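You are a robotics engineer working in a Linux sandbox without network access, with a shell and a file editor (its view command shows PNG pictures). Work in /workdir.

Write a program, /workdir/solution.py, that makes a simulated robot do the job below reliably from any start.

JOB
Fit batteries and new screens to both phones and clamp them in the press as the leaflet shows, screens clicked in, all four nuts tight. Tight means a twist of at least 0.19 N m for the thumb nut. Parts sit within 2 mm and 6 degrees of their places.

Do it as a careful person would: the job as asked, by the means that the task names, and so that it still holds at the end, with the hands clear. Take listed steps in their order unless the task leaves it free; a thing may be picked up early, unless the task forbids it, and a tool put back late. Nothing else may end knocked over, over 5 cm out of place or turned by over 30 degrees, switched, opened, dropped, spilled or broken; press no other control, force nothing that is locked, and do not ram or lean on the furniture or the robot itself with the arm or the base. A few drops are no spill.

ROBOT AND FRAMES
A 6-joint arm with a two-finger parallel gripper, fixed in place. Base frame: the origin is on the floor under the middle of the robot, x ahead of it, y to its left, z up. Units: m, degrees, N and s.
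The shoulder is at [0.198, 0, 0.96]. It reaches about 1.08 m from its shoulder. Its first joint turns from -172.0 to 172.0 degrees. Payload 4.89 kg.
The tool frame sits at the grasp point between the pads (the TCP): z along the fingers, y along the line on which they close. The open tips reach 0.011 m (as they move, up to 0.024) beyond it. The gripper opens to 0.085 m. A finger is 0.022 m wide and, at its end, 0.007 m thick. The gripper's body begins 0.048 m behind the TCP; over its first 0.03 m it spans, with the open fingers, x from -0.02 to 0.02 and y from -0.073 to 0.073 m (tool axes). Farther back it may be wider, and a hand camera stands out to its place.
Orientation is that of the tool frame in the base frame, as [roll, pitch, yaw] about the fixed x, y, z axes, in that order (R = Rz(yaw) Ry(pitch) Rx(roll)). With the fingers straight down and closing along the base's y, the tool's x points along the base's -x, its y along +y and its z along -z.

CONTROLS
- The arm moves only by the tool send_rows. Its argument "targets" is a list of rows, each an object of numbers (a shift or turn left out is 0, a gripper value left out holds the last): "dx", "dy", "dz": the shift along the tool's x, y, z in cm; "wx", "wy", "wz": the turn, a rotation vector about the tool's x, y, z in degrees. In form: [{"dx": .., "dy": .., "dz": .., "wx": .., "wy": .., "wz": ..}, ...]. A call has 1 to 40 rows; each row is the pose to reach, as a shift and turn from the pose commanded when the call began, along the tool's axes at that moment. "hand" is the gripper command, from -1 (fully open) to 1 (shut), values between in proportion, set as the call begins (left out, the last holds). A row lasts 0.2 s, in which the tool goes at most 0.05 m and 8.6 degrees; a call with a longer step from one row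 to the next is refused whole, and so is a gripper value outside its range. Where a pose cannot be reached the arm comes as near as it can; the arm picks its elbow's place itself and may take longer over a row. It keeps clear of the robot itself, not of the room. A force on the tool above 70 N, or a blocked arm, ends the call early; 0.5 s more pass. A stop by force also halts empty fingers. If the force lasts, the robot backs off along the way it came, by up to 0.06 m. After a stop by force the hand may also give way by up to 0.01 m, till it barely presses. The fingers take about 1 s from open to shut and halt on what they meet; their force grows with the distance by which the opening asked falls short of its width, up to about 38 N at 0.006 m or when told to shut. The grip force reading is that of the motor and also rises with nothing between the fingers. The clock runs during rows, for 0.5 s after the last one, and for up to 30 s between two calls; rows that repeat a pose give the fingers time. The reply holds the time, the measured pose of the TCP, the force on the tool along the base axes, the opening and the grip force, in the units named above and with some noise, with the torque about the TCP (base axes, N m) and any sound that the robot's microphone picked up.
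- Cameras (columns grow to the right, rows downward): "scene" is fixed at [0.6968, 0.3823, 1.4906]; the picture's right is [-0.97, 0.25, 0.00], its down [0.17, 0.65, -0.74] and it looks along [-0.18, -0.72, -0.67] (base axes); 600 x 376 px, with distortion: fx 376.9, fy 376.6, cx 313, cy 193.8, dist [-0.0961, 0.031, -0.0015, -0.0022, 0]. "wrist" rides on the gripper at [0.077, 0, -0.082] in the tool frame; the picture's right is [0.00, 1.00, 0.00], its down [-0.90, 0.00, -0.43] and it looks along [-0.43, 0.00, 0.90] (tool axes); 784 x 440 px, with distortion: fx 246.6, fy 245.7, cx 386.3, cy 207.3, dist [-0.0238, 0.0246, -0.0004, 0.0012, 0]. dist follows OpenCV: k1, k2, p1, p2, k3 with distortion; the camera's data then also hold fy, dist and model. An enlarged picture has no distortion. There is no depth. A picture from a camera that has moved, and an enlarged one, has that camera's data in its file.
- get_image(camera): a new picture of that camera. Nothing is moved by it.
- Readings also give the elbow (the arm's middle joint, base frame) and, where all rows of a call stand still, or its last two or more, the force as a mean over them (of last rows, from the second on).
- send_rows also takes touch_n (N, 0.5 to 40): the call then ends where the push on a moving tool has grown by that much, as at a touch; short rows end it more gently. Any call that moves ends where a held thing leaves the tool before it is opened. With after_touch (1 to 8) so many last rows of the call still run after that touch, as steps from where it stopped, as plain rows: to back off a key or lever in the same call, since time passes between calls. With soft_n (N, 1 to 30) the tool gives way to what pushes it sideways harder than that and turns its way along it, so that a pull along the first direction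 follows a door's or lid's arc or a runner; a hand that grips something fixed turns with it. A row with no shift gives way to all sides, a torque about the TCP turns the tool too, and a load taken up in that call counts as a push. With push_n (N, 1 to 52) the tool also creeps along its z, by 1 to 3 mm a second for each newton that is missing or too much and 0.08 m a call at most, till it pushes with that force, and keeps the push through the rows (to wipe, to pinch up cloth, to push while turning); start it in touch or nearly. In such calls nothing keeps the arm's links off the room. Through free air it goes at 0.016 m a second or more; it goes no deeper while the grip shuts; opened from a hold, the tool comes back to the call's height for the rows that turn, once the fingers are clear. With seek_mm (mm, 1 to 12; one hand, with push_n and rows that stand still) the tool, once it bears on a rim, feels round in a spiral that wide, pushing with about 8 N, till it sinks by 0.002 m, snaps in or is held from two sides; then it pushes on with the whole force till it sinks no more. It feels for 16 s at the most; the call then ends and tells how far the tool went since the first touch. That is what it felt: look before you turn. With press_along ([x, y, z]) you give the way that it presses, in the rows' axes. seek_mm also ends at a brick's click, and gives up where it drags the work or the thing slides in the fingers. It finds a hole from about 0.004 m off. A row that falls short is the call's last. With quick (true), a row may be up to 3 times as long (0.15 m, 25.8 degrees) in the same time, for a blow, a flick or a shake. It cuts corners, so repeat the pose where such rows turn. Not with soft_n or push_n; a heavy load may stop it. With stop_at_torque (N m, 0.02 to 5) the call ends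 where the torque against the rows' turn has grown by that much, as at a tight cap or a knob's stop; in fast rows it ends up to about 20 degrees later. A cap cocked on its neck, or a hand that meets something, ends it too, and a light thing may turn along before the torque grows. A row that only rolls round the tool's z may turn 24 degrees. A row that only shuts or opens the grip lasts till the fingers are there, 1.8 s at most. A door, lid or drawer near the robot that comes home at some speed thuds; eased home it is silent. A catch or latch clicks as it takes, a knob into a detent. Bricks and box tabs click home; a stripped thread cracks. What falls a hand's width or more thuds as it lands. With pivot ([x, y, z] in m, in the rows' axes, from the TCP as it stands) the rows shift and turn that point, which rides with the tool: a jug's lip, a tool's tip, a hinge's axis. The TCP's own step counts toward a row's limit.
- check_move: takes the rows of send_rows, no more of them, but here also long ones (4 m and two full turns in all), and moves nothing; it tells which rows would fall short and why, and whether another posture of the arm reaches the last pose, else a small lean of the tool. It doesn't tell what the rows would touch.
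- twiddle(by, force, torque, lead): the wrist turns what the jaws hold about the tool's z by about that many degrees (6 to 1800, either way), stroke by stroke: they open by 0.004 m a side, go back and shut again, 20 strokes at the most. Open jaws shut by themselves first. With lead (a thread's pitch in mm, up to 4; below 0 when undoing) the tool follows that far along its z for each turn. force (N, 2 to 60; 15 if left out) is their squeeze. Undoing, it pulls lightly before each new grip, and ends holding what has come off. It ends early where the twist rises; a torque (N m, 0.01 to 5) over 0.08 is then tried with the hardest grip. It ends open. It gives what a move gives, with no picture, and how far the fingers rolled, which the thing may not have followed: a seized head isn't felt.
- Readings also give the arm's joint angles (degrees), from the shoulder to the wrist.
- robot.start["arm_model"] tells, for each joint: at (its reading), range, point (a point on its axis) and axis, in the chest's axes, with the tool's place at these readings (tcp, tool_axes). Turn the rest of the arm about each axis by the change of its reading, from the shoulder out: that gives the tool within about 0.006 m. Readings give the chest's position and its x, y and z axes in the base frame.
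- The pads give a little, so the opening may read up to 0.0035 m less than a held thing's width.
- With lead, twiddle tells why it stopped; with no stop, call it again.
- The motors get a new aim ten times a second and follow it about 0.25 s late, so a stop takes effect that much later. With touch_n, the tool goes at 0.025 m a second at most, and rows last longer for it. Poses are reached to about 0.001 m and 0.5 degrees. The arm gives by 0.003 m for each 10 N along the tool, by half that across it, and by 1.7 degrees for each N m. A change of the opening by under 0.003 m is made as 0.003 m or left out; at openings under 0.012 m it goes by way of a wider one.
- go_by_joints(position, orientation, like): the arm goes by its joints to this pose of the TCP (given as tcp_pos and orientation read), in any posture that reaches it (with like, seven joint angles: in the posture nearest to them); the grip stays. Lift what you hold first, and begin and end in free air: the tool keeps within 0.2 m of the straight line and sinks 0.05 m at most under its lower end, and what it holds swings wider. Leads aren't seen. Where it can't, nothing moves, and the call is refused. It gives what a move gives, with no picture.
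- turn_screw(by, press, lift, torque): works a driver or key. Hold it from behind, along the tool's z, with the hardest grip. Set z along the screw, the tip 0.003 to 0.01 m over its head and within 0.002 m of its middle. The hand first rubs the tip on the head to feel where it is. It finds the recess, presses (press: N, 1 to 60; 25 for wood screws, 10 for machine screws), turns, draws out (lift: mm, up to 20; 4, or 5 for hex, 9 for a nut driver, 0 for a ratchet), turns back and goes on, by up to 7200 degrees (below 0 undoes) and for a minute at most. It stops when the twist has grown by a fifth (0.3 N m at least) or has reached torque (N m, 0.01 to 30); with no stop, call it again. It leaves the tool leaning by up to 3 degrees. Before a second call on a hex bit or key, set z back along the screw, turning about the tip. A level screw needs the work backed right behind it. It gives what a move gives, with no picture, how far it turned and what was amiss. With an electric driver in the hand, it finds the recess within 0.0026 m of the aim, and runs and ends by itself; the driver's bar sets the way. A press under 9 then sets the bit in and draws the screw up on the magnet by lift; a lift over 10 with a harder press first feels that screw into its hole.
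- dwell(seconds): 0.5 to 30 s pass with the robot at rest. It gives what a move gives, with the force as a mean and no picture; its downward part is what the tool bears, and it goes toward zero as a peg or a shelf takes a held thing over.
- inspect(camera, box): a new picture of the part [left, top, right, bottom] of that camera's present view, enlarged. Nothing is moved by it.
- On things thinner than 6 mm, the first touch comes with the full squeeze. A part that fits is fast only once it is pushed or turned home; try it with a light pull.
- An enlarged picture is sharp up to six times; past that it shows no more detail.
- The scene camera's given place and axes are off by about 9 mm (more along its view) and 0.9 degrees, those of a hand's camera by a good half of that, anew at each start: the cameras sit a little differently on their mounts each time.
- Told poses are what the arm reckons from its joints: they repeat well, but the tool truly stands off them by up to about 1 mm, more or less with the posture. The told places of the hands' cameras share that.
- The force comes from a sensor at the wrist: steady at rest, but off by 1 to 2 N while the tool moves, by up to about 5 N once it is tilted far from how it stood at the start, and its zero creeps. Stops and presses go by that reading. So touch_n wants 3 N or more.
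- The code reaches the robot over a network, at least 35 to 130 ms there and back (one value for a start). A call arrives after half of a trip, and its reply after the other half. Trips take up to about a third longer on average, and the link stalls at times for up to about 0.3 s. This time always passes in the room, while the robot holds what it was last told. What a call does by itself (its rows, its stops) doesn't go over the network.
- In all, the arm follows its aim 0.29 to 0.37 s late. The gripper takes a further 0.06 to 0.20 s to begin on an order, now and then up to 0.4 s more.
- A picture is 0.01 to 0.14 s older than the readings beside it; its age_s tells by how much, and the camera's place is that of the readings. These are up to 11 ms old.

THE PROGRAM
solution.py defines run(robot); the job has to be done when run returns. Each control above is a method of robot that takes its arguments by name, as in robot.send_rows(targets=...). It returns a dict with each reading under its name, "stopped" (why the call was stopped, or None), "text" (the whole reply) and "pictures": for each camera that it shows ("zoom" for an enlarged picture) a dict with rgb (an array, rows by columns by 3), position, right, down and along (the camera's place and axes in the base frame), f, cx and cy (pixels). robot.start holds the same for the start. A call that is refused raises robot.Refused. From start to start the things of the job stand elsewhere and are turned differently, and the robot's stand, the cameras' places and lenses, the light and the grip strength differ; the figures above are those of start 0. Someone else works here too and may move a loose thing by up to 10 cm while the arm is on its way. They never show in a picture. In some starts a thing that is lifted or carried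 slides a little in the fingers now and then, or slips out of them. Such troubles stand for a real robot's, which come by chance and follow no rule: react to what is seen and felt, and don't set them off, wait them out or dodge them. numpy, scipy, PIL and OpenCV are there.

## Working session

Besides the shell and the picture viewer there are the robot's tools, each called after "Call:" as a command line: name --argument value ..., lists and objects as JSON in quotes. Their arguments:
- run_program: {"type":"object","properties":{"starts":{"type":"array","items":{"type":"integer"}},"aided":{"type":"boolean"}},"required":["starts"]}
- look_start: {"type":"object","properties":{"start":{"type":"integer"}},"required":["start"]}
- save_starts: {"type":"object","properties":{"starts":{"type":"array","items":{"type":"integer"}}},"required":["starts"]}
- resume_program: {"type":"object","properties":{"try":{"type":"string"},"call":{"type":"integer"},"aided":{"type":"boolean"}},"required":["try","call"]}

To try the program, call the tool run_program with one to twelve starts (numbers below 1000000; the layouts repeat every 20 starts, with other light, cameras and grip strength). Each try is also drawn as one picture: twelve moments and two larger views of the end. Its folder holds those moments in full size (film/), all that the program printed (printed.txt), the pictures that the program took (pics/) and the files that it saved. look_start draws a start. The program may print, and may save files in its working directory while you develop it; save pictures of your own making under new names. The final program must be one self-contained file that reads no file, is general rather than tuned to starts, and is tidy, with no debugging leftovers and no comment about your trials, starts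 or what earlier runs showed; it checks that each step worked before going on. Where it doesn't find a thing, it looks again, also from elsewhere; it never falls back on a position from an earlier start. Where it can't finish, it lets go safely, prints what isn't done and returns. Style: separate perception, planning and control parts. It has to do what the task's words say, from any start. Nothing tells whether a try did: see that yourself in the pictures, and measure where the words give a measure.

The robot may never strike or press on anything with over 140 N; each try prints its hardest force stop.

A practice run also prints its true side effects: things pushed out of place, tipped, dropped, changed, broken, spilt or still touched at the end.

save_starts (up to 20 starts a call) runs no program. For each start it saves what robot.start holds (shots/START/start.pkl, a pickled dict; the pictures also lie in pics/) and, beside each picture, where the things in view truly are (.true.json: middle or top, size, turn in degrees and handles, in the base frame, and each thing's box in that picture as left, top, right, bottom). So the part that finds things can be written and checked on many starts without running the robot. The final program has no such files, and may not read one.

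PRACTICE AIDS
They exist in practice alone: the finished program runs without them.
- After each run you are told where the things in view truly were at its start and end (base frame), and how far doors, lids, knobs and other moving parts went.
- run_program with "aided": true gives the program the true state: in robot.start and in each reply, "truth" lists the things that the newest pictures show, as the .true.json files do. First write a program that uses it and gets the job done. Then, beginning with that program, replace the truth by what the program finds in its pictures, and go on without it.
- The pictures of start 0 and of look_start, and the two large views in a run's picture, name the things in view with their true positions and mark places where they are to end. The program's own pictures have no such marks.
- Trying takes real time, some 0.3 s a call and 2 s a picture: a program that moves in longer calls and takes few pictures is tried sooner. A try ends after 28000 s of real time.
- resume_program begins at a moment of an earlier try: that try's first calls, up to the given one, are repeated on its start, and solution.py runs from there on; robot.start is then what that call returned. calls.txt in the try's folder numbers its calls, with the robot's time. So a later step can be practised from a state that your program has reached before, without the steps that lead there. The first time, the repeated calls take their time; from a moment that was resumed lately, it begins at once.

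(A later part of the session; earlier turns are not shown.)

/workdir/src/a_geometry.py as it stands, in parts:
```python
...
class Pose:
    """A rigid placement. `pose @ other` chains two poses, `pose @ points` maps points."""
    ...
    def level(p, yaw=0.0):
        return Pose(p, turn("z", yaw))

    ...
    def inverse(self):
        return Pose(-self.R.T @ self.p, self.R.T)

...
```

```bash
cd /workdir && grep -ohE "heard: [^|]*" runs/*/trace.txt runs/*/printed.txt 2>/dev/null | sed -E 's/stopped.*//' | sort | uniq -c | sort -rn | head; for d in runs/01[5-9]* runs/02*; do echo -n "$(basename $d):"; grep -E "gap 2[3-6]\.[0-9]/" $d/trace.txt 2>/dev/null | sed -E 's/.*gap [0-9.]+\/([0-9.]+).*/\1/' | sort -n | tail -1 | tr '\n' ' '; done; echo; python3 - <<'E'
import json,glob,sys
sys.path.insert(0,'tmp')
from data import *
for s in (0,3,6,9):
    t=json.load(open(glob.glob(f'shots/{s}/pics/*scene.true.json')[0]))
    t=t if isinstance(t,list) else t.get('things',t)
    P=[x for x in t if 'press' in x['name'] and 'plate' not in x['name']][0]
    P=Pose.level(1000*np.array(P['centre']),P['yaw'])
    print(s,' '.join(f"{x['name'].split()[0][:5]}{x['name'].split()[-1][:3]}({(P.inverse()@(1000*np.array(x['centre'])))[0]:.0f},{(P.inverse()@(1000*np.array(x['centre'])))[1]:.0f})" for x in t if 'centre' in x))
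E
```

```text
     47 heard: snap
     15 heard: pop
     13 heard: snap 
      3 heard: pop 
      1 heard: snap']
      1 heard: pop fingers rolled: 96.0 strokes: 3 
      1 heard: pop fingers rolled: 442.0 strokes: 5 
      1 heard: pop fingers rolled: 150.0 strokes: 2 
      1 heard: pop fingers rolled: 1.0 strokes: 2 
015_start11:015_start12:015_start13:015_start15:015_start18:015_start3:015_start7:015_start9:016_start0:017_start24:017_start38:0.1 017_start45:018_start20:49.4 018_start21:018_start22:49.1 018_start23:39.0 018_start24:018_start25:44.2 018_start26:0.3 018_start27:47.9 018_start28:0.1 018_start29:0.1 018_start30:37.0 018_start31:38.0 019_start20:49.5 020_start20:021_start21:021_start22:021_start23:021_start24:021_start28:18.3 021_start29:24.3 021_start30:18.7 021_start31:022_start21:28.0 022_start23:19.3 022_start24:39.7 022_start28:0.1 022_start31:18.7 Traceback (most recent call last):
  File "<stdin>", line 7, in <module>
IndexError: list index out of range
```

```bash
cd /workdir && ls shots/3 shots/3/pics; python3 - <<'E'
import json,glob,sys
sys.path.insert(0,'tmp')
from data import *
for s in (0,3,6,9,12,15):
    f=glob.glob(f'shots/{s}/**/*scene*true.json',recursive=True)
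    t=json.load(open(f[0]))
    if s==0: print(type(t), str(t)[:300])
    t=t if isinstance(t,list) else t.get('things',t)
    P=[x for x in t if 'press' in x['name'] and 'plate' not in x['name']][0]
    P=Pose.level(1000*np.array(P['centre']),-135)
    print(s,' '.join(f"{x['name'].split()[0][:3]}{x['name'].split()[-1][:3]}({(P.inverse()@(1000*np.array(x['centre'])))[0]:.0f},{(P.inverse()@(1000*np.array(x['centre'])))[1]:.0f})" for x in t if 'centre' in x))
E
```

```text
shots/3:
pics
start.pkl

shots/3/pics:
000_scene.json
000_scene.png
000_scene.true.json
000_wrist.json
000_wrist.png
000_wrist.true.json
<class 'dict'> {'time_s': 0.0, 'things': [{'name': 'gold phone body', 'centre': [0.619, -0.244, 0.756], 'size': [0.058, 0.124, 0.007], 'yaw': -133.0, 'tilt': 0, 'foot_top_z': [0.753, 0.76], 'box': [258, 226, 309, 259]}, {'name': 'slim battery', 'centre': [0.774, -0.284, 0.755], 'size': [0.034, 0.072, 0.004], 'yaw'Traceback (most recent call last):
  File "<stdin>", line 9, in <module>
IndexError: list index out of range
```

```bash
cd /workdir && python3 - <<'E'
import json,glob,sys
sys.path.insert(0,'tmp')
from data import *
for s in (0,3,6,9,12,15):
    f=glob.glob(f'shots/{s}/**/*scene*true.json',recursive=True)
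    t=json.load(open(f[0]))['things']
    if s==0: print([x['name'] for x in t])
    P=[x for x in t if 'gold' in x['name'] or 'blue' in x['name']]
    P=Pose.level(1000*np.mean([x['centre'] for x in P],axis=0),-135)
    print(s,' '.join(f"{x['name'].split()[0][:3]}{x['name'].split()[-1][:3]}({(P.inverse()@(1000*np.array(x['centre'])))[0]:.0f},{(P.inverse()@(1000*np.array(x['centre'])))[1]:.0f})" for x in t if 'centre' in x))
E
grep -h "^< look_closely" runs/022_start2[134]/trace.txt | sed -E 's/.*<([a-z ]+) \[ *([-0-9.]+) +([-0-9.]+) +([-0-9.]+).*/\1 \2 \3 \4;/' | tr '\n' ' '
```

```text
['gold phone body', 'slim battery', 'silicone pad', 'press plate', 'washer', 'washer', 'blue phone body', 'slim battery', 'silicone pad', 'press plate', 'washer', 'washer', 'white screen', 'thumb nut', 'thumb nut', 'black screen']
0 golbod(-207,4) slibat(-288,142) silpad(-383,-1) prepla(-211,180) waswas(-349,120) waswas(-398,119) blubod(207,-4) slibat(274,141) silpad(383,8) prepla(194,170) waswas(336,126) waswas(386,129) whiscr(-295,1) thunut(-368,258) thunut(-494,30) blascr(295,3)
3 golbod(-188,4) slibat(-256,149) silpad(-364,17) prepla(-176,178) waswas(-317,134) waswas(-367,138) blubod(188,-4) slibat(264,138) silpad(365,0) prepla(185,171) waswas(324,119) waswas(374,120) whiscr(-277,10) thunut(-488,37) thunut(-246,214) blascr(277,-2)
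6 golbod(-158,-6) slibat(-235,134) silpad(-334,-4) prepla(-156,169) waswas(-295,115) waswas(-345,116) blubod(158,6) slibat(242,143) silpad(334,-1) prepla(165,181) whiscr(-245,-5) thunut(-276,215) thunut(-479,44) blascr(247,2) thunut(308,263) thunut(420,124)
9 golbod(-162,21) slibat(-246,157) silpad(-337,14) prepla(-169,196) waswas(-304,135) waswas(-355,133) blubod(162,-21) slibat(238,121) silpad(338,-19) prepla(159,154) waswas(298,100) whiscr(-250,17) thunut(-50,274) thunut(-475,9) blascr(250,-20) thunut(422,284)
12 golbod(-163,-13) slibat(-247,124) silpad(-339,-20) prepla(-170,161) waswas(-305,102) waswas(-356,100) blubod(163,13) slibat(256,144) silpad(338,-6) prepla(182,187) whiscr(-251,-16) thunut(-359,214) thunut(-442,-50) blascr(250,4) thunut(373,168) thunut(462,118)
15 golbod(-178,24) slibat(-265,157) silpad(-353,11) prepla(-190,198) waswas(-324,133) waswas(-374,130) blubod(178,-24) slibat(254,118) silpad(354,-22) prepla(176,152) waswas(314,99) waswas(365,99) whiscr(-266,17) thunut(14,255) thunut(-403,229) blascr(266,-22)
gold phone body -198.84 -128.23 -0.97; blue phone body 150.79 -139.34 -1.39; battery -277.96 11.12 -1.41; battery 233.5 -1.65 -1.12; white screen -286.68 -128.99 -0.81; black screen 238.93 -141.89 -1.74; pad -374.93 -129.77 -2.47; pad 326.63 -144.87 -2.32; plate -200.68 46.84 -1.69; plate 156.64 35.65 -1.77; washer -337.96 -9.6 -1.15; washer -388.03 -10.07 -0.94; washer 292.76 -23.53 -1.08; washer 342.74 -25.55 -1.29; nut -305.14 146.54 -13.66; nut -403.75 195.26 -13.26; nut 444.07 -88.11 -13.8; nut 444.49 5.41 -14.07; < look_closely nut: None (2s) < look_closely nut: None (3s) < look_closely nut: None (2s) < look_closely nut: None (1s) < look_closely nut: None (2s) gold phone body -186.97 -122.44 -1.05; blue phone body 191.56 -129.81 -1.17; battery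 -253.71 22.77 -1.27; battery 266.64 11.95 -1.5; white screen -274.68 -115.8 -0.95; black screen 279.77 -127.72 -1.54; pad -362.57 -109.28 -2.; pad 367.73 -125.81 -2.23; plate -173.35 52.11 -1.55; plate 187.39 45.28 -1.81; plate 187.09 45.07 -2.07; washer -315.29 7.39 -0.82; washer -365.15 11.45 -0.7; washer 327.21 -6.81 -1.27; washer 377.3 -5.9 -1.28; nut 46.76 129.61 -13.22; nut -244.09 87.24 -8.98; nut -277.38 119.98 -13.18; nut -51.52 78.72 18.25; nut -52.24 77.99 18.16; nut -51.73 77.68 18.23; gold phone body -183.85 -125.31 -0.95; blue phone body 184.24 -124.57 -1.32; battery -262.05 14.79 -1.63; battery 262. 15.35 -1.68; white screen -272.06 -125.37 -0.99; black screen 272.42 -124.57 -2.11; pad -360.04 -125.47 -2.32; pad 360.4 -124.52 -2.31; plate -184.22 49.99 -1.62; plate 183.96 50.26 -1.45; washer -322.09 -5.25 -0.73; washer -372.15 -5.46 -0.69; washer 321.91 -4.63 -1.02; washer 372.07 -4.58 -1.11; nut 316.48 -227.31 -13.83; nut -342.55 214.26 -12.95; nut 491.03 -109.75 -13.84; nut -445.36 127.94 -12.88; < look_closely nut: None (2s) nut -521.7 167.9 -13.53; 
```

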